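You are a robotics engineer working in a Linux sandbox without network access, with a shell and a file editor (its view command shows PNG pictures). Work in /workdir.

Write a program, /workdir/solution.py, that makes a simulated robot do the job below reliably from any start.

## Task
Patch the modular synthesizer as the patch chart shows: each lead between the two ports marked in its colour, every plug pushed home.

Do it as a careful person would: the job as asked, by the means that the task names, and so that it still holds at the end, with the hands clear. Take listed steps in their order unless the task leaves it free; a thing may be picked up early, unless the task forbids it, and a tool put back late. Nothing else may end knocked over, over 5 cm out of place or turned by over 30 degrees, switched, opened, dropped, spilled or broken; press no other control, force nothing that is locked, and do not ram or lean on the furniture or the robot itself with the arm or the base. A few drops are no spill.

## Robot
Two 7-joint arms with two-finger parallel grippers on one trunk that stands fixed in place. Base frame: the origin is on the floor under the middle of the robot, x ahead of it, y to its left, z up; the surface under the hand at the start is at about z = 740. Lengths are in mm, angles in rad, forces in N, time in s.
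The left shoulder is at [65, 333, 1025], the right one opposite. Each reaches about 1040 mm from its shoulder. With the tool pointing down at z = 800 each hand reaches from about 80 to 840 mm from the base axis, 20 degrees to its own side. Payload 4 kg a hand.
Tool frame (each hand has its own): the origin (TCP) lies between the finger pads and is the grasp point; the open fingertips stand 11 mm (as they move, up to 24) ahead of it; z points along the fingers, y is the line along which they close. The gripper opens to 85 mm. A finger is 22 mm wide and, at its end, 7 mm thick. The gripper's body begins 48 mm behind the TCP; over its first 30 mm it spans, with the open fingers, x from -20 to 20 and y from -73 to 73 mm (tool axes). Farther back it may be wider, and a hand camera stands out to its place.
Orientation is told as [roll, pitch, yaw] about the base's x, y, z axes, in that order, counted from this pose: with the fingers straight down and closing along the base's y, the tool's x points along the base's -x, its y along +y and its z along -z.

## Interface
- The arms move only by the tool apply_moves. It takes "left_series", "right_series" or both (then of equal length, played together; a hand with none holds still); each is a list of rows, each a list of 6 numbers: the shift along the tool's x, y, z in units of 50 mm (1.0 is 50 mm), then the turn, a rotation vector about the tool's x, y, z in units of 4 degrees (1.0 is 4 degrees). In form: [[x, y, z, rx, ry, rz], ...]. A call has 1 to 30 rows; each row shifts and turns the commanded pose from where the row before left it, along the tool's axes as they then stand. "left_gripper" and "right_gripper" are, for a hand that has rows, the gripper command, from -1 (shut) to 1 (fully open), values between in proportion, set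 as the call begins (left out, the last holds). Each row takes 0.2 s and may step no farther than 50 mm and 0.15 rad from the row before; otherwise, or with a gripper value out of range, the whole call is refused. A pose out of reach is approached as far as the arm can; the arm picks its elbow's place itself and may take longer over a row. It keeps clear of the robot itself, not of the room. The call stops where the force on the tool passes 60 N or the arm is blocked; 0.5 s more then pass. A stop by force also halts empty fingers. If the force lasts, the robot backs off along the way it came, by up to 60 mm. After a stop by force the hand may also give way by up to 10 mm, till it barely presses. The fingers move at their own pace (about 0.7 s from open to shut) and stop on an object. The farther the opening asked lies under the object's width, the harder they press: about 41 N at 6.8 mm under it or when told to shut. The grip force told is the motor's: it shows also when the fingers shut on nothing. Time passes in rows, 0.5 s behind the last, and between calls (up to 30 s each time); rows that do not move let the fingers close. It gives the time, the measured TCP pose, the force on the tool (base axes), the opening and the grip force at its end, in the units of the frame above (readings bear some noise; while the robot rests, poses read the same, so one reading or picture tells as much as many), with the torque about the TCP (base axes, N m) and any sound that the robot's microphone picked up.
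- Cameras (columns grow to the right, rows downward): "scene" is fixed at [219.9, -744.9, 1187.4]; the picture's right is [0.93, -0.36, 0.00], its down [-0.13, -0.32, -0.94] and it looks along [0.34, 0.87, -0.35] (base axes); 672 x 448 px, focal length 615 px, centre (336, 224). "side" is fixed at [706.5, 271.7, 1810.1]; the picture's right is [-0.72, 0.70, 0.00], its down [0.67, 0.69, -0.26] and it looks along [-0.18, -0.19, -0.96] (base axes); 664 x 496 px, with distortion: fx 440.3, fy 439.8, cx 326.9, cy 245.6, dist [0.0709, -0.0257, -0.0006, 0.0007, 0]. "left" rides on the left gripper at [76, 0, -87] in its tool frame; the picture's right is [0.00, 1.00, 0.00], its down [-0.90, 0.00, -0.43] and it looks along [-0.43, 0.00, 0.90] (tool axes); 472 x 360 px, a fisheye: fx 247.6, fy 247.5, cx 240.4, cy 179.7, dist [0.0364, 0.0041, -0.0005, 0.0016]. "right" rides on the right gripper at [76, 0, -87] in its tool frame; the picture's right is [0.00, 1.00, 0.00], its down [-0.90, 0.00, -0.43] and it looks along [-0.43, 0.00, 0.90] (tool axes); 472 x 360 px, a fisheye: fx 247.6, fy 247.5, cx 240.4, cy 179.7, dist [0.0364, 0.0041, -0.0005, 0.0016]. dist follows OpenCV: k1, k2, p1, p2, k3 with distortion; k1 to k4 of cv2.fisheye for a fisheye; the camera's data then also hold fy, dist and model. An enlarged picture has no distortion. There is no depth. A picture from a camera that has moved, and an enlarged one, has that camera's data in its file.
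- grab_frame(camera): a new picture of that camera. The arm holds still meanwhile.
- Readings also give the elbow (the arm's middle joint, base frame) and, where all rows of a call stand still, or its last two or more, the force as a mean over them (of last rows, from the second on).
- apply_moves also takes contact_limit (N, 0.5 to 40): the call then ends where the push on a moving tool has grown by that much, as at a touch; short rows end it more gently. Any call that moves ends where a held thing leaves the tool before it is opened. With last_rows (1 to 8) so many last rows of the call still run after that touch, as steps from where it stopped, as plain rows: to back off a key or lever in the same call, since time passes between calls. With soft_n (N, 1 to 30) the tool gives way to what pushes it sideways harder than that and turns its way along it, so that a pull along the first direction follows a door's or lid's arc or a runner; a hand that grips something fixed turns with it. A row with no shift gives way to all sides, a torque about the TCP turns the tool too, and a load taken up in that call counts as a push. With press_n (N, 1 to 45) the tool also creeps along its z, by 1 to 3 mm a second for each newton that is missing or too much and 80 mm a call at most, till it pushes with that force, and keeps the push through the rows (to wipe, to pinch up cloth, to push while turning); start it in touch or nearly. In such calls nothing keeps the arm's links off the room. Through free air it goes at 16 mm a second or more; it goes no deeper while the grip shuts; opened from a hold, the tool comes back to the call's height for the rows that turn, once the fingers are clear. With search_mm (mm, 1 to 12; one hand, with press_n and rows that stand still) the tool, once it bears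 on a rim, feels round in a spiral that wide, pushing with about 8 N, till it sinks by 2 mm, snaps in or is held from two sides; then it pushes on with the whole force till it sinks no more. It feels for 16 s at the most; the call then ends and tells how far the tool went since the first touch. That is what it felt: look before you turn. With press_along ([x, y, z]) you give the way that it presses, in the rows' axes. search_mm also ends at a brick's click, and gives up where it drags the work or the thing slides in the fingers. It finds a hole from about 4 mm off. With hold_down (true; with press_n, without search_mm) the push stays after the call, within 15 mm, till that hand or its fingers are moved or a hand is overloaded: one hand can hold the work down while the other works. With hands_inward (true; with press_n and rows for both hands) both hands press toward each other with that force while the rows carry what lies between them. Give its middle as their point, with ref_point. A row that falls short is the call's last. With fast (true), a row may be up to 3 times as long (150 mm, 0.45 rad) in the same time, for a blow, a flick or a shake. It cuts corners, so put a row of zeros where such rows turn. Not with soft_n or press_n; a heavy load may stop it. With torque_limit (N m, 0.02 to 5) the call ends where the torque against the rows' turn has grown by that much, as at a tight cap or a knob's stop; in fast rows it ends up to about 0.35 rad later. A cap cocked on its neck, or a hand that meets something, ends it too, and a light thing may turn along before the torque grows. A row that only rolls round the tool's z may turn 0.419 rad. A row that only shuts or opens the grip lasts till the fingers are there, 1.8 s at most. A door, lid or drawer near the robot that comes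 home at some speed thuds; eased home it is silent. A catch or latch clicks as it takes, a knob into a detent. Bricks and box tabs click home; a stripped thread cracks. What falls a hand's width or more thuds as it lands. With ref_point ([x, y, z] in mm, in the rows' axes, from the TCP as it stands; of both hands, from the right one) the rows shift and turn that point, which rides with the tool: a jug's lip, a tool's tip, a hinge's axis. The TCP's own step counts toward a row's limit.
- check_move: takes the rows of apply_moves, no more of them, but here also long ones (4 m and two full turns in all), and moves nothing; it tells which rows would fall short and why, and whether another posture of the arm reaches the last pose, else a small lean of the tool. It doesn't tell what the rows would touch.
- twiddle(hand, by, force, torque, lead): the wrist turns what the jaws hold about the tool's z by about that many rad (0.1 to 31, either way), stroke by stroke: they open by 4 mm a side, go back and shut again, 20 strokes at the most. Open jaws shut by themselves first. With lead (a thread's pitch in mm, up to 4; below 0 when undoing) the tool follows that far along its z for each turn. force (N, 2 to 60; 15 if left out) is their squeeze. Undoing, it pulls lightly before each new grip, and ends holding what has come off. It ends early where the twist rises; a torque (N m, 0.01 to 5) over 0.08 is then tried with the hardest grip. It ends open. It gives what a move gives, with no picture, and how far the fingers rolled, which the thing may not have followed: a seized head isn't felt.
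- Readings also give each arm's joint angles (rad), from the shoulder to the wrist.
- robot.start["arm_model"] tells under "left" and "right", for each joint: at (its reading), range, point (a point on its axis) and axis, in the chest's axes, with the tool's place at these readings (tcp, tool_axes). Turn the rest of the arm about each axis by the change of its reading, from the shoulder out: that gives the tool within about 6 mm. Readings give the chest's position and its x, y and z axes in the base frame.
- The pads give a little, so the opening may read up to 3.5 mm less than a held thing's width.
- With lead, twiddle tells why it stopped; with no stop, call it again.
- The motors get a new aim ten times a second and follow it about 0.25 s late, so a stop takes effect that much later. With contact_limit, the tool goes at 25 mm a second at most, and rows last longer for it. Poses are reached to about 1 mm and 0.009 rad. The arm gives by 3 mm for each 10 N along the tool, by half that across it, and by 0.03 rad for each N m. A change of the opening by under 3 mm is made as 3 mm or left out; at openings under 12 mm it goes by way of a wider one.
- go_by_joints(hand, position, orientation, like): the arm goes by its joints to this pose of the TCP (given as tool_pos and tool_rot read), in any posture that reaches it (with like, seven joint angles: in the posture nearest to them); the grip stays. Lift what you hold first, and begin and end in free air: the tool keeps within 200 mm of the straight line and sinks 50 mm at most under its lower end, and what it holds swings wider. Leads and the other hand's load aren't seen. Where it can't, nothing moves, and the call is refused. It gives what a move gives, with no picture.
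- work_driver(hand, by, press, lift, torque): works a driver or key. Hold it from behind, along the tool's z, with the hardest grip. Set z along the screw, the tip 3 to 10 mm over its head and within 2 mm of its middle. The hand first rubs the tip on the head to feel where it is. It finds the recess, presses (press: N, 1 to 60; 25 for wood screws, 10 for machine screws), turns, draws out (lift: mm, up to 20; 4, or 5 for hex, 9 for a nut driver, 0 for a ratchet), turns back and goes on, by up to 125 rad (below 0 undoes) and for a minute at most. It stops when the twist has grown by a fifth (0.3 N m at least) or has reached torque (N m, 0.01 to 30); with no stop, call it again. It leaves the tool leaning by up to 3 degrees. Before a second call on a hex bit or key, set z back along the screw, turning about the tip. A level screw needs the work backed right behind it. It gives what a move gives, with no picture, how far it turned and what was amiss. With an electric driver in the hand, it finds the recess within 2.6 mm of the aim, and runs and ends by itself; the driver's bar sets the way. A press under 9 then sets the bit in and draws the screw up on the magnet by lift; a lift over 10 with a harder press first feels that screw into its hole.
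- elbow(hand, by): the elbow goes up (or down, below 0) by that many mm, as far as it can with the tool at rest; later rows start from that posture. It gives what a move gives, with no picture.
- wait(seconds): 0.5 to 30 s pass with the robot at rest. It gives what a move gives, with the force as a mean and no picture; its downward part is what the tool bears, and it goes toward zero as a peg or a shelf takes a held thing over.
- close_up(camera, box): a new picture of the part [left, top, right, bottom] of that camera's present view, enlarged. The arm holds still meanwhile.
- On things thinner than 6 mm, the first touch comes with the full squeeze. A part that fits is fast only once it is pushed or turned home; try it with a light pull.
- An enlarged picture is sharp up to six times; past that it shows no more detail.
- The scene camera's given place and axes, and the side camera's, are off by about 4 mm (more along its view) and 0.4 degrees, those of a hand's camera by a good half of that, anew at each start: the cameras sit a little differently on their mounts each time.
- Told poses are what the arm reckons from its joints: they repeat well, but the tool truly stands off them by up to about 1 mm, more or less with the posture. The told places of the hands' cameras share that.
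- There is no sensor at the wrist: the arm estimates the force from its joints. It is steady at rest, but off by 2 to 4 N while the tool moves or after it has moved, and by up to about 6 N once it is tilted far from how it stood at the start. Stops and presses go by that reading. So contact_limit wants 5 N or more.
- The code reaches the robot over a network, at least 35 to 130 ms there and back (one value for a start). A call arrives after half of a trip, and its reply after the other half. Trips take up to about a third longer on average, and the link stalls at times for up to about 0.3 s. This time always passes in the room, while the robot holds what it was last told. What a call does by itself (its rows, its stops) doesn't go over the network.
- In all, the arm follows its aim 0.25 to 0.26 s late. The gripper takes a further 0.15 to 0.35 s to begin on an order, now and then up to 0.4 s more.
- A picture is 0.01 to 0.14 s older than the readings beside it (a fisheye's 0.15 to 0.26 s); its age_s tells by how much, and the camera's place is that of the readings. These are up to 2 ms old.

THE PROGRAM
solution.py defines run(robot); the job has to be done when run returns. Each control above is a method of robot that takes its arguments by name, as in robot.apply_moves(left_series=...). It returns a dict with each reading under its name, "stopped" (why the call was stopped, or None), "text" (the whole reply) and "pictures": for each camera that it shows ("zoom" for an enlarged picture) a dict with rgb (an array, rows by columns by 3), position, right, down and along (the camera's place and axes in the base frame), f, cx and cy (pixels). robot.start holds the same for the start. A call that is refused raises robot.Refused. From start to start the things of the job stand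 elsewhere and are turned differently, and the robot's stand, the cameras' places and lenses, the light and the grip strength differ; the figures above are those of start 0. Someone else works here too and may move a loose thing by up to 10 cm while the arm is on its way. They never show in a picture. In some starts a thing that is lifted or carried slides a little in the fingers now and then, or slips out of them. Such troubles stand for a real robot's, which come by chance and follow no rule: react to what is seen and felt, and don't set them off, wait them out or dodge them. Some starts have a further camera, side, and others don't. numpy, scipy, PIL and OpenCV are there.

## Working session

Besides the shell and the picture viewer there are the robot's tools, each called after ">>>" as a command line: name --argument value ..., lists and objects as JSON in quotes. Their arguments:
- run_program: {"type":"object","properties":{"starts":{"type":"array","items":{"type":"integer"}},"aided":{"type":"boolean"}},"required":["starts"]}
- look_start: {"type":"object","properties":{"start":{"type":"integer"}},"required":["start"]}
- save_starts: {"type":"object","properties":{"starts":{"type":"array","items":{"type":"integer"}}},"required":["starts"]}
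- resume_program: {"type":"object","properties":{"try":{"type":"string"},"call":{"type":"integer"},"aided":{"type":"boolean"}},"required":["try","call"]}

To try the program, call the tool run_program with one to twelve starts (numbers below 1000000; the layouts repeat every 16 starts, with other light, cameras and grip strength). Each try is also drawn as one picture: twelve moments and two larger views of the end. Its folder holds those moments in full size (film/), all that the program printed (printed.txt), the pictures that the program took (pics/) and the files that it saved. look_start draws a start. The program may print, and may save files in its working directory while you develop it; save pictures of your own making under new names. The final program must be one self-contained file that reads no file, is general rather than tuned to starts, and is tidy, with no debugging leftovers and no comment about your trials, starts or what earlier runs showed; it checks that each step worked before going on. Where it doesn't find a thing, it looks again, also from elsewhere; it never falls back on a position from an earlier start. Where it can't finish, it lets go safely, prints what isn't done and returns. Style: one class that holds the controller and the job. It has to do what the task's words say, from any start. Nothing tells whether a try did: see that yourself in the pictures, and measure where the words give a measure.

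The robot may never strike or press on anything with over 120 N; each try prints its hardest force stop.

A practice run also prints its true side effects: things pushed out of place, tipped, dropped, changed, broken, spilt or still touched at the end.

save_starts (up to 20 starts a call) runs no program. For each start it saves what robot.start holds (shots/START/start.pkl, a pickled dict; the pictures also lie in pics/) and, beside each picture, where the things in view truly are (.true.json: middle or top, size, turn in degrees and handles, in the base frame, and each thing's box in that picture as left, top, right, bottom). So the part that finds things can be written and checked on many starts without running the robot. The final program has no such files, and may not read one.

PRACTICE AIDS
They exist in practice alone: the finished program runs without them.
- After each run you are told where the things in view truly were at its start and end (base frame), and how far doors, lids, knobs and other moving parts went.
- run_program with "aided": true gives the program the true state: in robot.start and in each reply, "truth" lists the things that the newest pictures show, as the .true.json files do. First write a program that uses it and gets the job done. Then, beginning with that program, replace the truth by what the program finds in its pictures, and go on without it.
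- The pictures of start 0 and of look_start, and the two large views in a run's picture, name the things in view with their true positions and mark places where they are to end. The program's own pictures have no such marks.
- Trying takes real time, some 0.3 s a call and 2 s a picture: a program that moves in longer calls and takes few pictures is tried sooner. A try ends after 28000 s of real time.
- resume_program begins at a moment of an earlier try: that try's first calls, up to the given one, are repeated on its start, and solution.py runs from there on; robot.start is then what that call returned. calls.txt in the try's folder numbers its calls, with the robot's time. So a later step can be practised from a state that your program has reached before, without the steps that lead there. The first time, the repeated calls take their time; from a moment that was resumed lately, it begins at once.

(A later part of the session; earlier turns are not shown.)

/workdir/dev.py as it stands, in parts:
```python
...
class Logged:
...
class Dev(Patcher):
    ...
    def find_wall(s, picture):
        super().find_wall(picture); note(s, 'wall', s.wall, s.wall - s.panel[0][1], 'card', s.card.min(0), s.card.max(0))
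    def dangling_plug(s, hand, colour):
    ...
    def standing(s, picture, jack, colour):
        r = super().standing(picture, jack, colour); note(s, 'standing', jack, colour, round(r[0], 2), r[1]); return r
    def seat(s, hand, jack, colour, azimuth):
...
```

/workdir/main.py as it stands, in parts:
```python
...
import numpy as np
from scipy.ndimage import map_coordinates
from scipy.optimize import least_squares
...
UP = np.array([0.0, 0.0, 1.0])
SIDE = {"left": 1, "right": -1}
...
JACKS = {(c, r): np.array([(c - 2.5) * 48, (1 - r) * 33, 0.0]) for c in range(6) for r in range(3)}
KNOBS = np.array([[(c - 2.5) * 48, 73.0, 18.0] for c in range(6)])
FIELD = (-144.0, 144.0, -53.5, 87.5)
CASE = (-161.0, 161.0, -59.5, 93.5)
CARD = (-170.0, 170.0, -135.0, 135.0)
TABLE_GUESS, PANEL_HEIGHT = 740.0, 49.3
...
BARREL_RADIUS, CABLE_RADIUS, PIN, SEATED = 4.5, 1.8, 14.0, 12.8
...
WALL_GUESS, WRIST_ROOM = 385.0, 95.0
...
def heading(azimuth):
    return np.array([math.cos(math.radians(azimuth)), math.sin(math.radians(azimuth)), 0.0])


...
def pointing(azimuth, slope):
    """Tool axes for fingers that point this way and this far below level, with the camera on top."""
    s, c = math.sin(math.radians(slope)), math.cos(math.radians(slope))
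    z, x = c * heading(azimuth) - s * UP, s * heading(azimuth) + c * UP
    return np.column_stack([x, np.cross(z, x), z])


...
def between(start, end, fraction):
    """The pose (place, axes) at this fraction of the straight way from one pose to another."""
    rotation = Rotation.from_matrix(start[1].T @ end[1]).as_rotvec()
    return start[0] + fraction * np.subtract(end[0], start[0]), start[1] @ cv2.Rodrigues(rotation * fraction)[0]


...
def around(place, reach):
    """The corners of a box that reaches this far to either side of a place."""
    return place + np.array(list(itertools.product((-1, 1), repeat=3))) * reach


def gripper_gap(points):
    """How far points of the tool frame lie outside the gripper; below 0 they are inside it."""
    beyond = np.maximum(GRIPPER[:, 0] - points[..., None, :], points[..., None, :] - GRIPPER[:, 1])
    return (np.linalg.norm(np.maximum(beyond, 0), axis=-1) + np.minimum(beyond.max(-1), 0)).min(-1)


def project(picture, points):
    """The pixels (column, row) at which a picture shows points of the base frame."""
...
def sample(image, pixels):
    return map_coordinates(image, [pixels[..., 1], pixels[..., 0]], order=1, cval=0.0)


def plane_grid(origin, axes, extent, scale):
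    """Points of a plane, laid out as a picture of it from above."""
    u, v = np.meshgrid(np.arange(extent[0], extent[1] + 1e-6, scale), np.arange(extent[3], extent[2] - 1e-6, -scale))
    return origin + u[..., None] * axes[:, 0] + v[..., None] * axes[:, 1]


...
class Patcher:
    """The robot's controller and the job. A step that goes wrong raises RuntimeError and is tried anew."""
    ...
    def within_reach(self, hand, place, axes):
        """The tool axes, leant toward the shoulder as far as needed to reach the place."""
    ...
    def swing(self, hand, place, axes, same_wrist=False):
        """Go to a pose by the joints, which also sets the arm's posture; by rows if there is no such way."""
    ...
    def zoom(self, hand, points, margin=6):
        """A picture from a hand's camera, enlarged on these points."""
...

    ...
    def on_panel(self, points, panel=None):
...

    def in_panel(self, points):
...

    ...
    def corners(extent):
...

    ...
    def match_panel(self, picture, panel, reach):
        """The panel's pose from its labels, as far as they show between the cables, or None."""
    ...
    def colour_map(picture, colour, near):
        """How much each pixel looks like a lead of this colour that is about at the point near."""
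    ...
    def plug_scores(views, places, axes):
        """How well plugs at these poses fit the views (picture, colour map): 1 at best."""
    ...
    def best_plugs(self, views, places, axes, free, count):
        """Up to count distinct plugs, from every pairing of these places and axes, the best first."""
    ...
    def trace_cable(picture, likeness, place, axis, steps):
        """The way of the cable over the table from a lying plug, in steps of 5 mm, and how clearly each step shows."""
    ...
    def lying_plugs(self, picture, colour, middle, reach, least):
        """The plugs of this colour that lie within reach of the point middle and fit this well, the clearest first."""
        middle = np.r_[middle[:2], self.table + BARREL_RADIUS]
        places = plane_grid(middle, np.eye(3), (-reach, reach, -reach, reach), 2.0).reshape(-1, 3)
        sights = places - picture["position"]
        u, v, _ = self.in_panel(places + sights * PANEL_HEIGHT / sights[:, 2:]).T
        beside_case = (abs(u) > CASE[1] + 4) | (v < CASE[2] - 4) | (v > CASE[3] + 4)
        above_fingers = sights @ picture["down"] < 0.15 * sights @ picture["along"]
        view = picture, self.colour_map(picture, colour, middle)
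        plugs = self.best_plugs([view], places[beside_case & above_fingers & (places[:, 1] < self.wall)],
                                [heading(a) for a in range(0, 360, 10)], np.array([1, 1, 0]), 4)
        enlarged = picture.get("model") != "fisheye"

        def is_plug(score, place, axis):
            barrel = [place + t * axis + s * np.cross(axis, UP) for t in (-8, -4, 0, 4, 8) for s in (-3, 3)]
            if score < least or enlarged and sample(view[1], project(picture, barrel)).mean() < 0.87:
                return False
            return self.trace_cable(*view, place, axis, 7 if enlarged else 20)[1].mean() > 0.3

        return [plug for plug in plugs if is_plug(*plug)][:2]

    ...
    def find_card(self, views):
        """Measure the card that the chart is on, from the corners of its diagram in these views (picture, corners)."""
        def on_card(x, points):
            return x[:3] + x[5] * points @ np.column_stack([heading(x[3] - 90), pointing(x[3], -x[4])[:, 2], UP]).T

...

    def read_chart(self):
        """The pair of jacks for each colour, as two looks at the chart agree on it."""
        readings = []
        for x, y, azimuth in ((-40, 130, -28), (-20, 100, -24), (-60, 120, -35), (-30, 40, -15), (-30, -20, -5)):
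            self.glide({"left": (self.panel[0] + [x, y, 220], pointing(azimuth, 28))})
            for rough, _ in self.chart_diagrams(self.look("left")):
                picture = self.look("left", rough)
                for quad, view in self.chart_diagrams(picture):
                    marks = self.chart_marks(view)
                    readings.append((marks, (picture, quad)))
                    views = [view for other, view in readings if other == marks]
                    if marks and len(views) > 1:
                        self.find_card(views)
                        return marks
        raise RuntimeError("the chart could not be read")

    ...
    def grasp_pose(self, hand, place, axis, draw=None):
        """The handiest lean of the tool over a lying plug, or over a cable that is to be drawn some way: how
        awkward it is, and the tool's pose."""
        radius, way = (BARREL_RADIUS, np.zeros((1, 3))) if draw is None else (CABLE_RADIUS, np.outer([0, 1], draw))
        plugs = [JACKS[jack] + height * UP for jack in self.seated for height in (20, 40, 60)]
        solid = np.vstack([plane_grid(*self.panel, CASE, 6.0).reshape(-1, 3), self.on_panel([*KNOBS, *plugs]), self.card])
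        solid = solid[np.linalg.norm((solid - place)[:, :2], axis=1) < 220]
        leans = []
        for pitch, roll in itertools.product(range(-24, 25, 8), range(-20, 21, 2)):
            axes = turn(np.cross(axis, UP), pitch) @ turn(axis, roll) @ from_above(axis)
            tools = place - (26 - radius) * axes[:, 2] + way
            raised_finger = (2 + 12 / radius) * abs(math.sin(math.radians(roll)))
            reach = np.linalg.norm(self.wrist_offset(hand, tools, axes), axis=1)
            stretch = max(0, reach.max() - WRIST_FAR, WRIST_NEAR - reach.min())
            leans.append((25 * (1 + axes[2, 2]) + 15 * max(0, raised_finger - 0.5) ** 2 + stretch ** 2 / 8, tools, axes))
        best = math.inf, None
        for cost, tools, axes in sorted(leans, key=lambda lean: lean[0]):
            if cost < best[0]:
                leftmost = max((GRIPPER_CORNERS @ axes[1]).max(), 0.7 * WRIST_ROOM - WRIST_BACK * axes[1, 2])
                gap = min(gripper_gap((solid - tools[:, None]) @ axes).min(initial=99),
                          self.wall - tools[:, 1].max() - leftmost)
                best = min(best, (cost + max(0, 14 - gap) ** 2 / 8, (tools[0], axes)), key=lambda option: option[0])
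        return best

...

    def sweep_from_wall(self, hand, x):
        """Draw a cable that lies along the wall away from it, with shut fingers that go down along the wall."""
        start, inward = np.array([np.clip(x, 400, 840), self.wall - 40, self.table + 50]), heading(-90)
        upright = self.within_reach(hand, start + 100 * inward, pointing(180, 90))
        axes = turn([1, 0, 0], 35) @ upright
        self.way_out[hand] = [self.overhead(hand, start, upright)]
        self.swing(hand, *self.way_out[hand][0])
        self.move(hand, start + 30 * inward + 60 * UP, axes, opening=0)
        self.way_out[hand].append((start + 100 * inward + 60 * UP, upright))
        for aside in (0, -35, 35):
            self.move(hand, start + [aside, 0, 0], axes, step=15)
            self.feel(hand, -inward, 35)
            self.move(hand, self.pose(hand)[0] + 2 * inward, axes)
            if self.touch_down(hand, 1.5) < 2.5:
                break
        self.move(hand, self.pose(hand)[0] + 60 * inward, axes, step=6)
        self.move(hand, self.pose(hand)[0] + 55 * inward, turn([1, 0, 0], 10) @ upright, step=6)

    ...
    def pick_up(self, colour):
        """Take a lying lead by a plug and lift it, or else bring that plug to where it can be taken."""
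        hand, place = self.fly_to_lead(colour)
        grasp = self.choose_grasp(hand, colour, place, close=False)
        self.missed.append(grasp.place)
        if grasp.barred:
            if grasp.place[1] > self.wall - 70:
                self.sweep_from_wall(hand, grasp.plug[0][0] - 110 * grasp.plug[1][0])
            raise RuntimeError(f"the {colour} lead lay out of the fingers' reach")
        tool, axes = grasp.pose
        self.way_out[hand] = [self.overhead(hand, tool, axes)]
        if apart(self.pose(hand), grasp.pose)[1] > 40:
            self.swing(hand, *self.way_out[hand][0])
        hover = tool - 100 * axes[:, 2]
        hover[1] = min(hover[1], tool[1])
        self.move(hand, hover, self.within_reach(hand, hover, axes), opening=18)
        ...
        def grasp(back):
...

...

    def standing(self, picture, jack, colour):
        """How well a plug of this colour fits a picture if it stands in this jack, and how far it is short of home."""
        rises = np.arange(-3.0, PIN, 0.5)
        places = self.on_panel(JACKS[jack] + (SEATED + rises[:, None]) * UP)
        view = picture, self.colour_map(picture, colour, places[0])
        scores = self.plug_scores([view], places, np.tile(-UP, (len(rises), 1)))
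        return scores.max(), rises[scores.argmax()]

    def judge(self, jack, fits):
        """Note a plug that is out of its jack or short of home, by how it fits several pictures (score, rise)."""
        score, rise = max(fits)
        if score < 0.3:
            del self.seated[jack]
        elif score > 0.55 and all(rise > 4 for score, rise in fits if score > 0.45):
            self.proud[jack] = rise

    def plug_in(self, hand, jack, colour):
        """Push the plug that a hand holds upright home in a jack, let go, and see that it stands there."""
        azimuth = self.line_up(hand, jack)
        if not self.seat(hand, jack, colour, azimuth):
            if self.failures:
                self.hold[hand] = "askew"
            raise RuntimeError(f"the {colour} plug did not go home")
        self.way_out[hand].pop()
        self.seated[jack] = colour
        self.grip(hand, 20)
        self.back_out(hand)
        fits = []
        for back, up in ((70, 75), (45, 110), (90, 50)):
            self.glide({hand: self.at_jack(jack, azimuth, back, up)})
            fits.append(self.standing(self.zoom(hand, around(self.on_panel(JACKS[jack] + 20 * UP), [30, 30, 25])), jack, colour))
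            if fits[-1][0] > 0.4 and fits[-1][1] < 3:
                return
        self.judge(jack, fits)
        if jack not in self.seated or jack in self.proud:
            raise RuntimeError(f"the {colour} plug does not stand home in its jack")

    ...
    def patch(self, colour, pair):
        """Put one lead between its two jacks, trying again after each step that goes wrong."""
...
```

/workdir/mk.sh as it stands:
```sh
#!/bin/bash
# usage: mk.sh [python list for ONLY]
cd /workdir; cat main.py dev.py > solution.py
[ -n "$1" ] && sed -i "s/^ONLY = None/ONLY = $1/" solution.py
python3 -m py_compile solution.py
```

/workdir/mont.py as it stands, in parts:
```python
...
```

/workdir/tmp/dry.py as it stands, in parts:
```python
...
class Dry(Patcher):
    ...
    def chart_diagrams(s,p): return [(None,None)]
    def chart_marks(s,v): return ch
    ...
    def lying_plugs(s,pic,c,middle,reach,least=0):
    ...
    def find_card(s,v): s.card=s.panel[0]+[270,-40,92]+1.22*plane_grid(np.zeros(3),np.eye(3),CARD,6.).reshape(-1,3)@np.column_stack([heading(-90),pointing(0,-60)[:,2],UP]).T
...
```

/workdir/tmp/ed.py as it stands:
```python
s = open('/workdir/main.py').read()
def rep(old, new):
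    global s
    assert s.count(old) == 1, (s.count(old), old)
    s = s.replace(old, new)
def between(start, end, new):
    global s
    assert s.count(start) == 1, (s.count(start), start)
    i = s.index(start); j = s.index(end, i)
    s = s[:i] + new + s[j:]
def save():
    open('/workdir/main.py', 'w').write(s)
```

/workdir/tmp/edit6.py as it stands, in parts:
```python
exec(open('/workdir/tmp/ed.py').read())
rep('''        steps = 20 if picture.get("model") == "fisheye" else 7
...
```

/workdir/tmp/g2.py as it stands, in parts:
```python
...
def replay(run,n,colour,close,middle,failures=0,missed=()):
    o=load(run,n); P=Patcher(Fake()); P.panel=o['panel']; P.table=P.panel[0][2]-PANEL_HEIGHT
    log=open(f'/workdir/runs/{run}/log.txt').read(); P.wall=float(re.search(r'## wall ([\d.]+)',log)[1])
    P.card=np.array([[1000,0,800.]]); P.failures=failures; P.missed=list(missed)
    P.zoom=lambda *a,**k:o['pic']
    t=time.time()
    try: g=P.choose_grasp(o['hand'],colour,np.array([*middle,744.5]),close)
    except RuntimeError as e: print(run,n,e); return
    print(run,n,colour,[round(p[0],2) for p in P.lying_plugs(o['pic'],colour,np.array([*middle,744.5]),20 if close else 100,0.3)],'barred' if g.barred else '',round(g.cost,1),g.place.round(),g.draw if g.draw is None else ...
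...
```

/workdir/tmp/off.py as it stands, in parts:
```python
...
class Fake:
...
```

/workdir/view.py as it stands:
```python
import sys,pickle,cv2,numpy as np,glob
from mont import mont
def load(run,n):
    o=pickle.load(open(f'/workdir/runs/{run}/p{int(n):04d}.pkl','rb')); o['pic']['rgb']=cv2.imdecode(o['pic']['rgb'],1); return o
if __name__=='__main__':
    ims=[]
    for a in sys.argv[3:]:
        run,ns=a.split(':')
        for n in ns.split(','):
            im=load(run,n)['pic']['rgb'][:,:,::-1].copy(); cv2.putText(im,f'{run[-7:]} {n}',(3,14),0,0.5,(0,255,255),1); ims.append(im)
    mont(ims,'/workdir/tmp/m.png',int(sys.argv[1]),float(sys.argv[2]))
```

View /workdir/tmp/m.png

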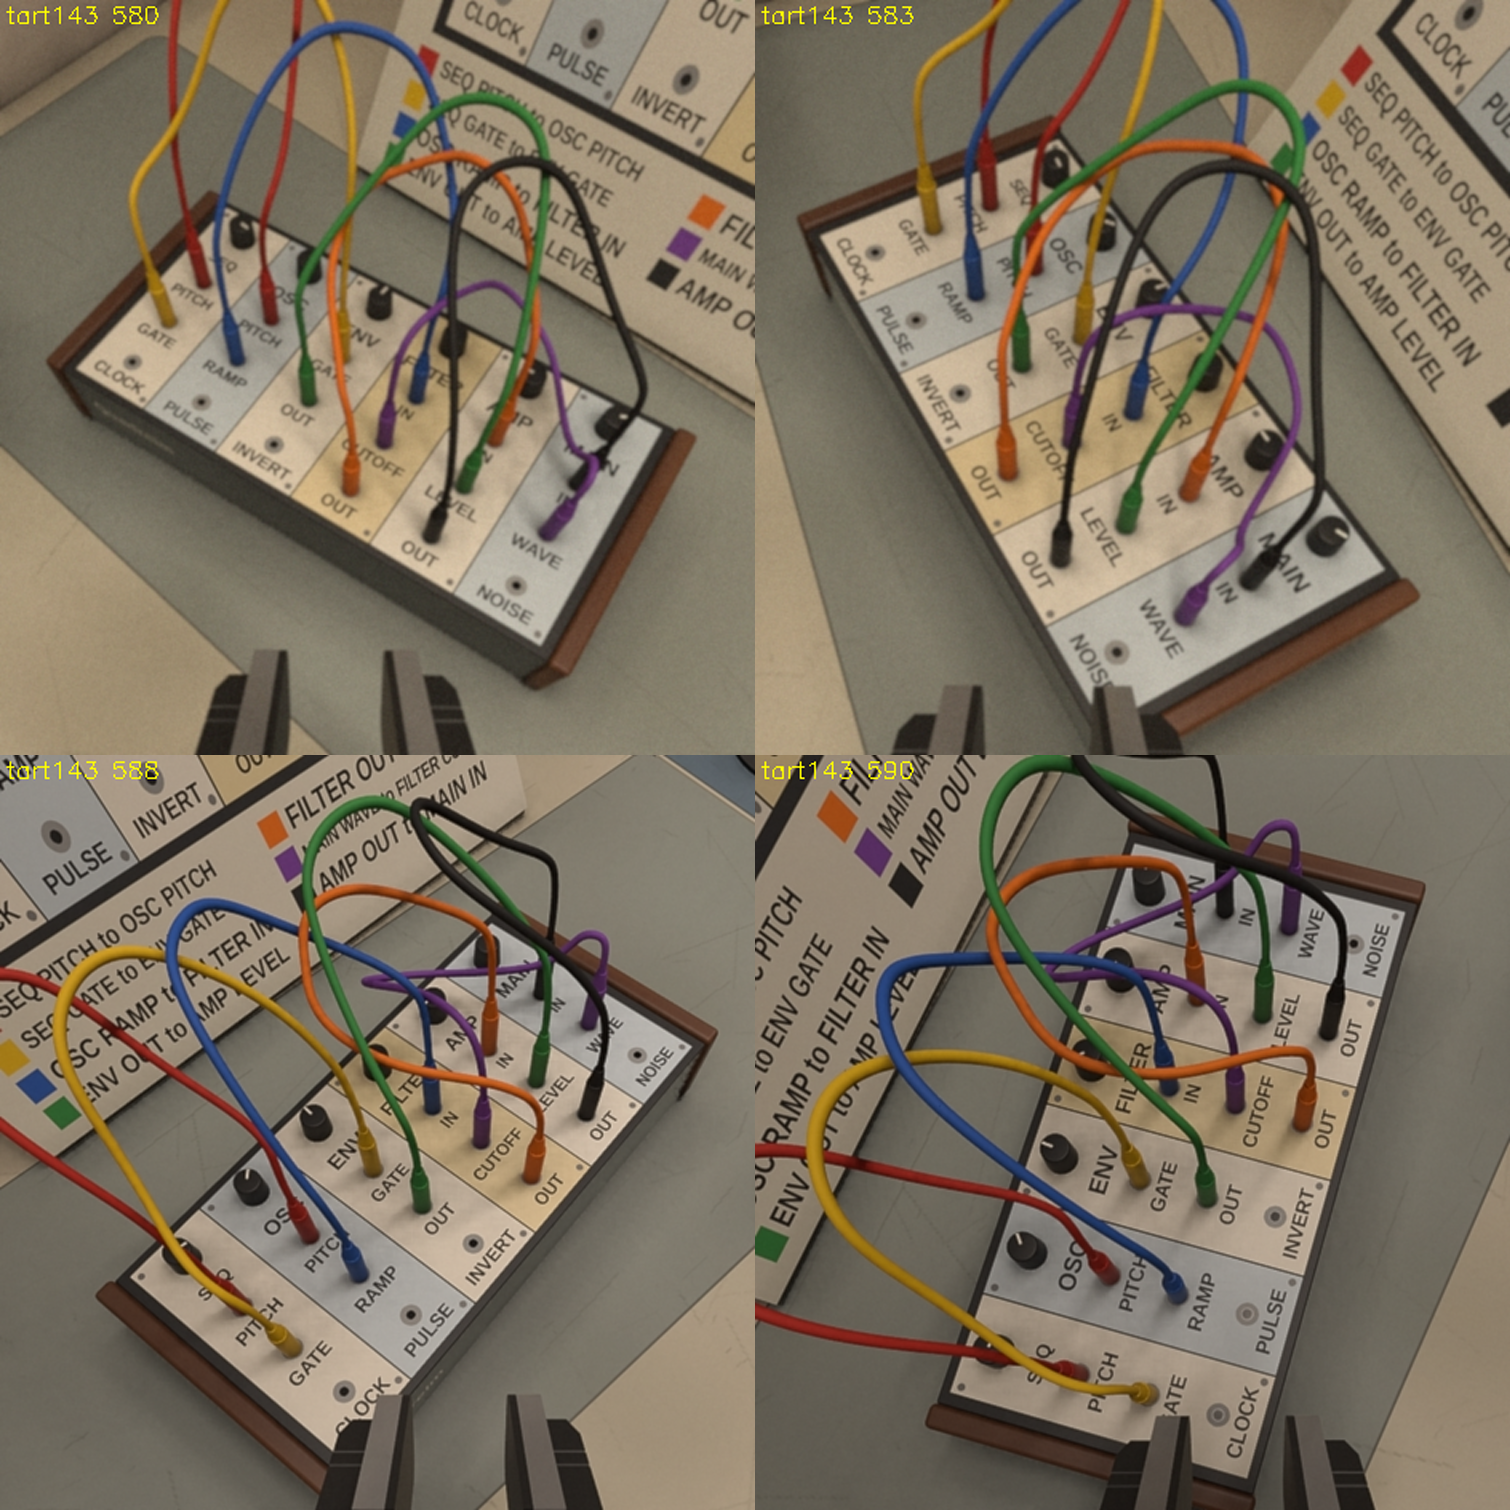

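```bash
cd /workdir/tmp && cat off.py | head -30; cat > j1.py <<'EOF'
from off import *
import re,glob
from view import load
from multiprocessing import Pool
CH={'red':[(0,0),(1,0)],'yellow':[(0,1),(2,0)],'blue':[(1,1),(3,0)],'green':[(2,1),(4,1)],'orange':[(3,2),(4,0)],'purple':[(3,1),(5,1)],'black':[(4,2),(5,0)]}
def one(run):
    ns=[int(l.split()[0]) for l in open(f'/workdir/runs/{run}/log.txt') if 'close_up' in l][-4:]
    P=Patcher(Fake()); P.panel_map=np.load(f'/workdir/runs/{run}/map.npy'); R={}
    for n in ns:
        o=load(run,n); pic=o['pic']; P.panel=P.match_panel(pic,o['panel'],14) or o['panel']
        for c,pair in CH.items():
            like=P.colour_map(pic,c,P.panel[0])
            for j in pair+[(0,2),(1,2),(2,2),(5,2)]:
                f=sample(like,project(pic,P.on_panel(JACKS[j]+np.arange(4,21,2.)[:,None]*UP))).mean()
                R.setdefault((c,j,j in pair),[]).append(f)
    return R
if __name__=='__main__':
    runs=[r.split('/')[-1] for r in sorted(glob.glob('/workdir/runs/031*')+glob.glob('/workdir/runs/030_start12[234]'))]
    for run,R in zip(runs,Pool(4).map(one,runs)):
        pos=sorted((max(v),k[:2]) for k,v in R.items() if k[2]); neg=sorted((max(v),k[:2]) for k,v in R.items() if not k[2])
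        print(run,[(round(float(a),2),b) for a,b in pos[:2]],[(round(float(a),2),b) for a,b in neg[-2:]])
EOF
python3 j1.py
```

```text
import sys,pickle,time,math; sys.path.insert(0,'/workdir')
import numpy as np, cv2
np.set_printoptions(suppress=True,linewidth=200)
from main import *
from mont import mont
class Fake:
    def __init__(s): s.start=pickle.load(open('/workdir/shots/0/start.pkl','rb')); s.Refused=ValueError
def L(i,n): return pickle.load(open(f'/workdir/data/{i}/{n}.pkl','rb'))
030_start122 [(1.0, ('purple', (3, 1))), (1.0, ('green', (4, 1)))] [(0.68, ('black', (0, 2))), (0.99, ('black', (5, 2)))]
030_start123 [(1.0, ('green', (4, 1))), (1.0, ('purple', (3, 1)))] [(0.48, ('black', (1, 2))), (0.93, ('black', (0, 2)))]
030_start124 [(1.0, ('green', (4, 1))), (1.0, ('green', (2, 1)))] [(0.61, ('black', (1, 2))), (0.8, ('black', (0, 2)))]
031_start129 [(1.0, ('red', (1, 0))), (1.0, ('purple', (3, 1)))] [(0.67, ('black', (1, 2))), (0.73, ('black', (0, 2)))]
031_start130 [(1.0, ('green', (2, 1))), (1.0, ('purple', (3, 1)))] [(0.62, ('black', (1, 2))), (0.97, ('black', (0, 2)))]
031_start131 [(1.0, ('green', (4, 1))), (1.0, ('purple', (3, 1)))] [(0.49, ('black', (5, 2))), (0.6, ('black', (0, 2)))]
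031_start132 [(0.73, ('blue', (3, 0))), (1.0, ('green', (4, 1)))] [(0.69, ('black', (1, 2))), (0.92, ('black', (0, 2)))]
031_start134 [(0.95, ('red', (0, 0))), (1.0, ('green', (2, 1)))] [(0.61, ('black', (1, 2))), (0.91, ('black', (0, 2)))]
031_start141 [(1.0, ('green', (4, 1))), (1.0, ('purple', (3, 1)))] [(0.6, ('black', (1, 2))), (0.99, ('black', (0, 2)))]
031_start142 [(1.0, ('green', (4, 1))), (1.0, ('green', (2, 1)))] [(0.67, ('black', (1, 2))), (0.98, ('black', (0, 2)))]
031_start143 [(1.0, ('green', (4, 1))), (1.0, ('green', (2, 1)))] [(0.44, ('black', (5, 2))), (0.83, ('black', (0, 2)))]
```

```bash
cd /workdir/tmp && sed -i 's/(max(v),k\[:2\])/(np.median(v),k[:2])/g' j1.py && python3 j1.py
```

```text
030_start122 [(0.5, ('red', (0, 0))), (0.64, ('black', (5, 0)))] [(0.25, ('black', (0, 2))), (0.33, ('black', (5, 2)))]
030_start123 [(0.63, ('black', (5, 0))), (0.92, ('green', (2, 1)))] [(0.21, ('black', (1, 2))), (0.24, ('black', (0, 2)))]
030_start124 [(0.58, ('red', (0, 0))), (0.82, ('yellow', (2, 0)))] [(0.2, ('black', (1, 2))), (0.21, ('black', (0, 2)))]
031_start129 [(0.71, ('red', (1, 0))), (1.0, ('purple', (3, 1)))] [(0.19, ('black', (2, 2))), (0.2, ('black', (5, 2)))]
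031_start130 [(0.5, ('red', (0, 0))), (0.8, ('black', (5, 0)))] [(0.22, ('black', (1, 2))), (0.27, ('black', (0, 2)))]
031_start131 [(0.5, ('red', (0, 0))), (0.88, ('black', (5, 0)))] [(0.21, ('black', (1, 2))), (0.25, ('black', (0, 2)))]
031_start132 [(0.41, ('blue', (3, 0))), (0.66, ('yellow', (2, 0)))] [(0.2, ('black', (1, 2))), (0.21, ('black', (0, 2)))]
031_start134 [(0.51, ('red', (0, 0))), (0.91, ('black', (5, 0)))] [(0.2, ('black', (1, 2))), (0.21, ('black', (0, 2)))]
031_start141 [(0.5, ('red', (0, 0))), (0.83, ('blue', (3, 0)))] [(0.24, ('black', (1, 2))), (0.28, ('black', (0, 2)))]
031_start142 [(0.62, ('black', (5, 0))), (0.94, ('yellow', (2, 0)))] [(0.2, ('black', (1, 2))), (0.22, ('black', (0, 2)))]
031_start143 [(0.71, ('black', (5, 0))), (0.91, ('red', (0, 0)))] [(0.22, ('black', (1, 2))), (0.27, ('black', (0, 2)))]
```

```bash
cd /workdir && cp main.py tmp/main_031.py && cat > tmp/edit7.py <<'EOF'
exec(open('/workdir/tmp/ed.py').read())
rep('''def gripper_gap(points):''','''def hides(plate, extent, eye, places):
    """Which places a flat plate (origin, axes) of this extent hides from an eye."""
    eye, places = ((points - plate[0]) @ np.linalg.inv(plate[1]).T for points in (eye, places))
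    u, v, _ = (eye + (places - eye) * eye[2] / (eye[2] - places[:, 2:])).T
    return (eye[2] * places[:, 2] < 0) & (u > extent[0] - 4) & (u < extent[1] + 4) & (v > extent[2] - 4) & (v < extent[3] + 4)


def gripper_gap(points):''')
between('''        sights = places - picture["position"]
        u, v, _ = self.in_panel(places + sights''','''        enlarged = picture''','''        eye = picture["position"]
        in_view = ((places - eye) @ (picture["down"] - 0.15 * picture["along"]) < 0) & (places[:, 1] < self.wall)
        in_view &= ~hides(self.panel, CASE, eye, places) & ~hides(self.card, CARD, eye, places)
        view = picture, self.colour_map(picture, colour, middle)
        plugs = self.best_plugs([view], places[in_view], [heading(a) for a in range(0, 360, 10)], np.array([1, 1, 0]), 4)
''')
between('''        def on_card(x, points):''','''    def read_chart''','''        def card(x):
            return x[:3], x[5] * np.column_stack([heading(x[3] - 90), pointing(x[3], -x[4])[:, [2, 0]]])

        def misfit(x):
            diagram = self.on_panel(self.corners(FIELD)[[1, 3, 2, 0]], card(x))
            errors = [project(picture, diagram) - quad for picture, quad in views]
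            return np.r_[np.ravel(errors), (self.on_panel(self.corners(CARD)[0], card(x))[2] - self.table) / 3]

        self.card = card(least_squares(misfit, [*(self.panel[0] + [250, 0, 100]), 0, 60, 1.2]).x)

''')
rep('''        solid = np.vstack([plane_grid(*self.panel, CASE, 6.0).reshape(-1, 3), self.on_panel([*KNOBS, *plugs]), self.card])
''','''        solid = np.vstack([*plane_grid(*self.panel, CASE, 6.0), *plane_grid(*self.card, CARD, 6.0),
                           self.on_panel([*KNOBS, *plugs])])
''')
between('''    def sweep_from_wall''','''        upright = self.within_reach(hand, start + 100''','''    def sweep_from_wall(self, hand, colour, place, axis):
        """Draw the cable behind a plug away from the wall, with shut fingers that go down where it leaves them room."""
        picture = self.zoom(hand, around(place - 80 * axis, [110, 70, 0]))
        way, scores = self.trace_cable(picture, self.colour_map(picture, colour, place), place, axis, 30)
        room = minimum_filter1d(np.clip(self.wall - way[:, 1], 0, 22) * (scores > 0.1), 5)
        x = np.clip(way[:, 0], 400, 840)
        x = x[np.argmax(room - abs(x - way[:, 0]) - abs(np.arange(len(way)) - 9) / 5)]
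        start, inward = np.array([x, self.wall - 40, self.table + 50]), heading(-90)
''')
rep('''                self.sweep_from_wall(hand, grasp.plug[0][0] - 110 * grasp.plug[1][0])''','''                self.sweep_from_wall(hand, colour, *grasp.plug)''')
rep('from scipy.ndimage import map_coordinates','from scipy.ndimage import map_coordinates, minimum_filter1d')
between('''    def standing(self''','''    def plug_in''','''    def standing(self, picture, jack, colour):
        """How well a plug of this colour fits a picture if it stands in this jack, how far it is short of home,
        and how much of its colour shows there."""
        rises = np.arange(-3.0, PIN, 0.5)
        places = self.on_panel(JACKS[jack] + (SEATED + rises[:, None]) * UP)
        likeness = self.colour_map(picture, colour, places[0])
        scores = self.plug_scores([(picture, likeness)], places, np.tile(-UP, (len(rises), 1)))
        return scores.max(), rises[scores.argmax()], sample(likeness, project(picture, places - 6 * UP)).mean()

    def judge(self, jack, fits):
        """Note a plug that is out of its jack or short of home, by how it fits several pictures."""
        scores, rises, colours = np.array(fits).T
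        if scores.max() < 0.3 and np.median(colours) < 0.36:
            del self.seated[jack]
        elif scores.max() > 0.55 and rises[scores > 0.45].min() > 4:
            self.proud[jack] = rises[scores.argmax()]

''')
save()
EOF
python3 tmp/edit7.py && sed -i "s/'card', s.card.min(0), s.card.max(0))/'card', s.card[0])/; s/round(r\[0\], 2), r\[1\]); return r/round(r[0], 2), r[1], round(float(r[2]), 2)); return r/" dev.py && grep -n "card" tmp/dry.py tmp/g2.py tmp/g3.py
```

```text
tmp/dry.py:85:    def find_card(s,v): s.card=s.panel[0]+[270,-40,92]+1.22*plane_grid(np.zeros(3),np.eye(3),CARD,6.).reshape(-1,3)@np.column_stack([heading(-90),pointing(0,-60)[:,2],UP]).T
tmp/g2.py:7:    P.card=np.array([[1000,0,800.]]); P.failures=failures; P.missed=list(missed)
```

```bash
cd /workdir/tmp && python3 - <<'EOF'
import re
s=open('dry.py').read()
s=re.sub(r"    def find_card\(s,v\).*\n","    def find_card(s,v): s.card=(s.panel[0]+[270,-40,92],1.22*np.column_stack([heading(-90),pointing(0,-60)[:,[2,0]]]))\n",s)
s=s.replace("return 0.8,0","return 0.8,0,1")
open('dry.py','w').write(s)
s=open('g2.py').read()
s=s.replace("P.card=np.array([[1000,0,800.]])","P.card=(np.array([1100,0,880.]),1.22*np.column_stack([heading(-90),pointing(0,-60)[:,[2,0]]]))")
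open('g2.py','w').write(s)
EOF
grep -n "standing" dry.py; cat > s1.py <<'EOF'
from off import *
from view import load
run='031_start134'
P=Patcher(Fake()); o=load(run,486); P.panel=o['panel']; P.table=P.panel[0][2]-PANEL_HEIGHT; P.wall=498
views=[]
for l in open(f'/workdir/runs/{run}/log.txt'):
    if 'close_up' in l and int(l.split()[0])<25:
        pic=load(run,int(l.split()[0]))['pic']
        for q,v in P.chart_diagrams(pic):
            if P.chart_marks(v): views.append((pic,q))
P.find_card(views); g=plane_grid(*P.card,CARD,6.).reshape(-1,3); print(len(views),g.min(0),g.max(0))
for n,mid,reach in ((519,(945,207),60),(486,(624,470),100),(543,(932,477),100),(579,(932,477),100)):
    pic=load(run,n)['pic']; pl=P.lying_plugs(pic,'black',np.array([*mid,744.5]),reach,0.45); print(n,[(round(a,2),b.round()) for a,b,c in pl])
    if pl:
        _,place,axis=pl[0]
        way,scores=P.trace_cable(pic,P.colour_map(pic,'black',place),place,axis,30)
        room = minimum_filter1d(np.clip(P.wall - way[:, 1], 0, 22) * (scores > 0.1), 5)
        x = np.clip(way[:, 0], 400, 840)
        print(room.round(),way[::3,0].round(),x[np.argmax(room - abs(x - way[:, 0]) - abs(np.arange(len(way)) - 9) / 5)])
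EOF
python3 s1.py; python3 g2.py | head -12
```

```text
99:    def standing(s,p,j,c): return (0.9,0.0) if random.random()>s.robot.p*8 else random.choice([(0.9,4.0),(0.1,0)])
2 [ 832.99405158 -127.24092999  737.94349191] [1009.00128137  286.50597896 1023.49762156]
519 []
486 [(np.float64(0.65), array([624., 470., 744.]))]
[22. 22. 22. 22. 22. 22. 22. 22. 22. 22. 22. 22. 22. 22. 20. 19. 16. 15. 12.  9.  0.  0.  0.  0.  0.  1.  1.  1.  1.  1.] [654. 669. 684. 699. 714. 728. 741. 754. 767. 782.] 698.8893403761322
543 [(np.float64(0.85), array([932., 478., 744.]))]
[21. 21.  0.  0.  0.  0.  0.  0.  0.  0.  0.  0.  0.  0.  0.  0.  0.  0.  0.  0.  0.  0.  0.  0.  0.  0.  0.  0.  0.  0.] [902. 887. 876. 871. 875. 889. 904. 919. 932. 947.] 840.0
579 [(np.float64(0.85), array([934., 477., 744.]))]
[22. 22.  0.  0.  0.  0.  0.  0.  0.  0.  0.  0.  0.  0.  0.  0.  0.  0.  0.  0.  0.  0.  0.  0.  0.  0.  0.  0.  0.  0.] [904. 889. 877. 872. 876. 890. 900. 904. 901. 892.] 840.0
030_start126 482 black [np.float64(0.57), np.float64(0.53)]  21.3 [620. 404. 742.] [-57. -18.  -0.] 1.1s
030_start126 485 black [np.float64(0.63), np.float64(0.54)]  18.5 [698. 370. 744.] None 0.3s
030_start126 499 black [np.float64(0.49)]  22.4 [696. 363. 744.] None 0.7s
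030_start126 506 black [np.float64(0.5)]  15.9 [696. 363. 744.] None 0.7s
030_start124 483 black [np.float64(0.58)]  13.2 [703. 319. 744.] None 0.4s
030_start124 492 black [np.float64(0.68)]  16.2 [677. 348. 741.] [-41.  44.  -0.] 0.7s
030_start122 37 red [np.float64(0.84), np.float64(0.83)]  0.6 [505. 321. 744.] None 0.5s
030_start122 113 yellow [np.float64(0.87), np.float64(0.86)]  0.8 [570. -53. 745.] None 0.5s
030_start122 189 blue [np.float64(0.9)]  1.7 [698. 370. 744.] None 0.4s
030_start122 266 purple [np.float64(0.84), np.float64(0.84)]  1.0 [ 774. -180.  744.] None 0.5s
030_start122 351 orange [np.float64(0.85)] barred 55.3 [596. 465. 744.] None 0.7s
030_start122 372 orange [np.float64(0.84)] barred 55.8 [596. 465. 744.] None 0.7s
```

```bash
cd /workdir && cat > tmp/edit8.py <<'EOF'
exec(open('/workdir/tmp/ed.py').read())
rep('''        picture = self.zoom(hand, around(place - 80 * axis, [110, 70, 0]))
''','''        high = np.array([np.clip(place[0] - 80 * axis[0], 400, 750), self.wall - WRIST_ROOM - 35, 1020.0])
        self.swing(hand, high, self.within_reach(hand, high, pointing(-90, 90)))
        picture = self.zoom(hand, around(place - 80 * axis, [110, 70, 0]))
''')
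save()
EOF
python3 tmp/edit8.py; cd tmp; sed -i 's/return (0.9,0.0) if random.random()>s.robot.p\*8 else random.choice(\[(0.9,4.0),(0.1,0)\])/return (0.9,0.0,1) if random.random()>s.robot.p*8 else random.choice([(0.9,4.0,1),(0.1,0,0)])/' dry.py; timeout 500 python3 dry.py 0.0 6 10 2>&1 | tail -12; cd ..; ./mk.sh; grep -n "^47[5-9] \|^48[0-2] " runs/031_start134/calls.txt | cut -c1-120
```

```text
L6 calls 469 t 1068 seated 14 troubles 1 hold {'left': None, 'right': None}
L10 calls 469 t 1073 seated 14 troubles 1 hold {'left': None, 'right': None}
('big j6', 'swing<unfold') [(28, 10), (28, 6)]
('big j7', 'swing<fly_to_lead<pick_up') [(38, 10), (33, 6)]
('big j7', 'swing<present<take_dangling') [(44, 10), (39, 6)]
('big j7', 'swing<unfold') [(37, 10), (37, 6)]
('dev', 'swing<unfold') [(377, 10), (377, 6)]
('leftrows', 'play<let_dangle') [(10, 10), (10, 6)]
('plugs', 'swing<glide<line_up<plug_in') [(13, 10), (13, 6)]
('plugs', 'swing<glide<plug_in') [(13, 10), (13, 6)]
('unreach', 'swing<move<lift<pick_up') [(25, 10)]
('unreach', 'swing<move<pick_up') [(25, 10)]
475:475 883.2 s go_by_joints
476:476 886.6 s go_by_joints
477:477 888.9 s go_by_joints
478:478 892.9 s go_by_joints
479:479 902.1 s go_by_joints
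480:480 902.2 s close_up
481:481 911.5 s go_by_joints
482:482 913.8 s go_by_joints
```

```bash
cd /workdir && ls runs | tail -22 | tr '\n' ' '; ls tmp/*.py | tr '\n' ' '; d=$(ls -d runs/029* | head -1); sed -n '/^def run(robot)/,$p' $d/solution.py | tail -32 | cut -c1-260
```

```text
026_start65 026_start68 026_start70 026_start76 027_start108 027_start76 027_start78 027_start92 028_start70 029_start70 030_start122 030_start123 030_start124 030_start126 031_start129 031_start130 031_start131 031_start132 031_start134 031_start141 031_start142 031_start143 tmp/chartfit.py tmp/d2.py tmp/d3.py tmp/d4.py tmp/dry.py tmp/ed.py tmp/edit1.py tmp/edit2.py tmp/edit3.py tmp/edit4.py tmp/edit5.py tmp/edit6.py tmp/edit7.py tmp/edit8.py tmp/exp1.py tmp/exp2.py tmp/exp3.py tmp/g1.py tmp/g2.py tmp/g3.py tmp/h1.py tmp/h2.py tmp/h3.py tmp/j1.py tmp/k1.py tmp/k2.py tmp/lay.py tmp/main_022.py tmp/main_023.py tmp/main_027.py tmp/main_031.py tmp/main_031a.py tmp/off.py tmp/s1.py tmp/s2.py tmp/s3.py tmp/t1.py tmp/t2.py tmp/t3.py tmp/t4.py tmp/t5.py tmp/t6.py tmp/top.py tmp/top2.py tmp/tr.py tmp/v1.py tmp/v2.py tmp/v3.py tmp/v4.py tmp/v5.py tmp/v6.py tmp/v7.py tmp/v8.py tmp/v9.py tmp/wall.py def run(robot):
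    Patcher(robot).work()

def run(robot):
    robot.start['pictures'] = {'left': None, 'right': None}
    P = Patcher(robot); hand = [h for h in SIDE if P.on_barrel(h)][0] if P.pose('left')[0][2] < 850 else 'right'
    def show(t, r): print(t, r['time_s'], r[hand + '_tool_pos'], np.round(np.degrees(r[hand + '_tool_rot']), 1), r[hand + '_wrist_force'], r[hand + '_moment'], r[hand + '_width'], [l for l in r['text'].split('\n') if l and not l.startswith(('left', 'right', 'c
    show('start', robot.start)
    axes = P.pose(hand)[1]
    rock = [0] * 3 + [0.2] * 5 + [-0.2] * 10 + [0.2] * 5 + [0] * 2
    r = P.call('apply_moves', **{hand + '_series': [[0, 0, 0, 0, a, 0] for a in rock]}, press_n=22, press_along=(axes.T @ -UP).tolist(), ref_point=PIN_IN_TOOL.tolist())
    show('rock', r)
    show('wait', P.call('wait', seconds=1))
    P.grip(hand, 20); show('open', P.state)
    P.move(hand, P.pose(hand)[0] + 40 * UP - 30 * unit(axes[:, 2] * [1, 1, 0])); show('out', P.state)
```

```bash
cd /workdir && cat > mkres.py <<'EOF'
"""usage: mkres.py run call "['black']" ["extra python, P is the controller"]: solution.py that goes on from that call."""
import sys,re,pickle,base64,zlib,glob,numpy as np
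sys.path.insert(0,'/workdir/tmp')
from off import *
from view import load
run,call,todo=sys.argv[1],int(sys.argv[2]),eval(sys.argv[3]); extra=sys.argv[4] if len(sys.argv)>4 else ''
log=open(f'runs/{run}/log.txt').read(); ns=sorted(int(f[-8:-4]) for f in glob.glob(f'runs/{run}/p0*.pkl'))
P=Patcher(Fake()); first=[n for n in ns if load(run,n)['panel']][0]; P.panel=load(run,first)['panel']; P.table=P.panel[0][2]-PANEL_HEIGHT
views=[(pic,q) for n in ns if n<26 for pic in [load(run,n)['pic']] if pic.get('model')!='fisheye' for q,v in P.chart_diagrams(pic) if P.chart_marks(v)]
P.find_card(views)
chart=eval(re.search(r'## order \[.*?\] (\{.*\})',log)[1])
shift={h:np.array(v.split(),float).tolist() for h,v in re.findall(r'## calib (\w+) True \[(.*?)\]',log)}
panel=load(run,[n for n in ns if n<=call][-1])['panel']
st=dict(panel=[a.tolist() for a in panel],card=[a.tolist() for a in P.card],table=float(P.table),wall=float(re.search(r'## wall ([\d.]+)',log)[1]),chart=chart,shift=shift,
        map=base64.b64encode(zlib.compress((np.load(f'runs/{run}/map.npy')*500).astype(np.uint8).tobytes())).decode(),shape=np.load(f'runs/{run}/map.npy').shape)
open('solution.py','w').write(open('main.py').read()+open('dev.py').read()+f'''
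ST={st!r}
def run(robot):
    import base64, zlib
    robot.start['pictures'] = {{h: robot.grab_frame(camera=h)['pictures'][h] for h in SIDE}}
    P = Dev(Logged(robot)); t = _time.time(); todo = {todo!r}
    P.panel = tuple(map(np.array, ST['panel'])); P.card = tuple(map(np.array, ST['card'])); P.table = ST['table']; P.wall = ST['wall']; P.chart = ST['chart']
    P.camera_shift = {{h: np.array(v) for h, v in ST['shift'].items()}}
    P.panel_map = np.frombuffer(zlib.decompress(base64.b64decode(ST['map'])), np.uint8).reshape(ST['shape']).astype(np.float32) / 500
    P.seated = {{j: c for c, p in P.chart.items() if c not in todo for j in p}}
    try:
{chr(10).join("        "+l for l in (extra or "for c in todo: P.patch(c, P.chart[c])").split(chr(10)))}
    except Exception: traceback.print_exc(file=P.robot.log); traceback.print_exc()
    print('seated', len(P.seated), 'sim', P.state['time_s'], 'real', round(_time.time() - t))
''')
EOF
python3 mkres.py 031_start134 478 "['black']" && python3 -m py_compile solution.py && tail -8 solution.py | cut -c1-150
```

```text
    P.panel = tuple(map(np.array, ST['panel'])); P.card = tuple(map(np.array, ST['card'])); P.table = ST['table']; P.wall = ST['wall']; P.chart = ST['
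    P.camera_shift = {h: np.array(v) for h, v in ST['shift'].items()}
    P.panel_map = np.frombuffer(zlib.decompress(base64.b64decode(ST['map'])), np.uint8).reshape(ST['shape']).astype(np.float32) / 500
    P.seated = {j: c for c, p in P.chart.items() if c not in todo for j in p}
    try:
        for c in todo: P.patch(c, P.chart[c])
    except Exception: traceback.print_exc(file=P.robot.log); traceback.print_exc()
    print('seated', len(P.seated), 'sim', P.state['time_s'], 'real', round(_time.time() - t))
```

>>> resume_program --try "031_start134" --call 478 --aided true

```text
start 134: the program ran to its end; ended at 1208 s after 158 calls; force stops 0; side effects: none; picture: runs/032_start134/film.png
truly, at the start (base frame, mm): red lead middle [518.0, 298.0, 742.0]; red plug middle [501.0, 204.0, 744.0], turned 38.0 degrees; red plug middle [541.0, 205.0, 744.0], turned 146.0 degrees; yellow lead middle [555.0, -198.0, 742.0]; yellow plug middle [561.0, -102.0, 744.0], turned 142.0 degrees; yellow plug middle [600.0, -113.0, 744.0], turned 16.0 degrees; blue lead middle [645.0, 425.0, 742.0]; blue plug middle [614.0, 335.0, 744.0], turned 29.0 degrees; blue plug middle [654.0, 330.0, 744.0], turned 137.0 degrees; green lead middle [528.0, -107.0, 742.0]; green plug middle [520.0, -12.0, 744.0], turned 154.0 degrees; green plug middle [560.0, -17.0, 744.0], turned 27.0 degrees; orange lead middle [755.0, 304.0, 742.0]; orange plug middle [776.0, 226.0, 744.0], turned 25.0 degrees; orange plug middle [816.0, 229.0, 744.0], turned 159.0 degrees; purple lead middle [814.0, -222.0, 742.0]
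truly, at the end (base frame, mm): red lead middle [718.0, 212.0, 856.0]; red plug middle [682.0, 177.0, 801.0], turned -153.0 degrees; red plug middle [681.0, 225.0, 801.0], turned 138.0 degrees; yellow lead middle [688.0, 180.0, 884.0]; yellow plug middle [648.0, 224.0, 801.0], turned -30.0 degrees; yellow plug middle [683.0, 129.0, 801.0], turned 51.0 degrees; blue lead middle [691.0, 135.0, 883.0]; blue plug middle [649.0, 176.0, 801.0], turned -143.0 degrees; blue plug middle [684.0, 81.0, 801.0], turned 170.0 degrees; green lead middle [685.0, 80.0, 875.0]; green plug middle [652.0, 32.0, 801.0], turned -23.0 degrees; green plug middle [650.0, 128.0, 800.0], turned 10.0 degrees; orange lead middle [652.0, 86.0, 863.0]; orange plug middle [685.0, 33.0, 801.0], turned -82.0 degrees; orange plug middle [618.0, 79.0, 801.0], turned -139.0 degrees; purple lead middle [693.0, 40.0, 834.0]
Trouble: the black lead lay out of the fingers' reach.
Trouble: the black lead lay out of the fingers' reach.
Trouble: the black lead lay out of the fingers' reach.
seated 14 sim 1208.3 real 338
```

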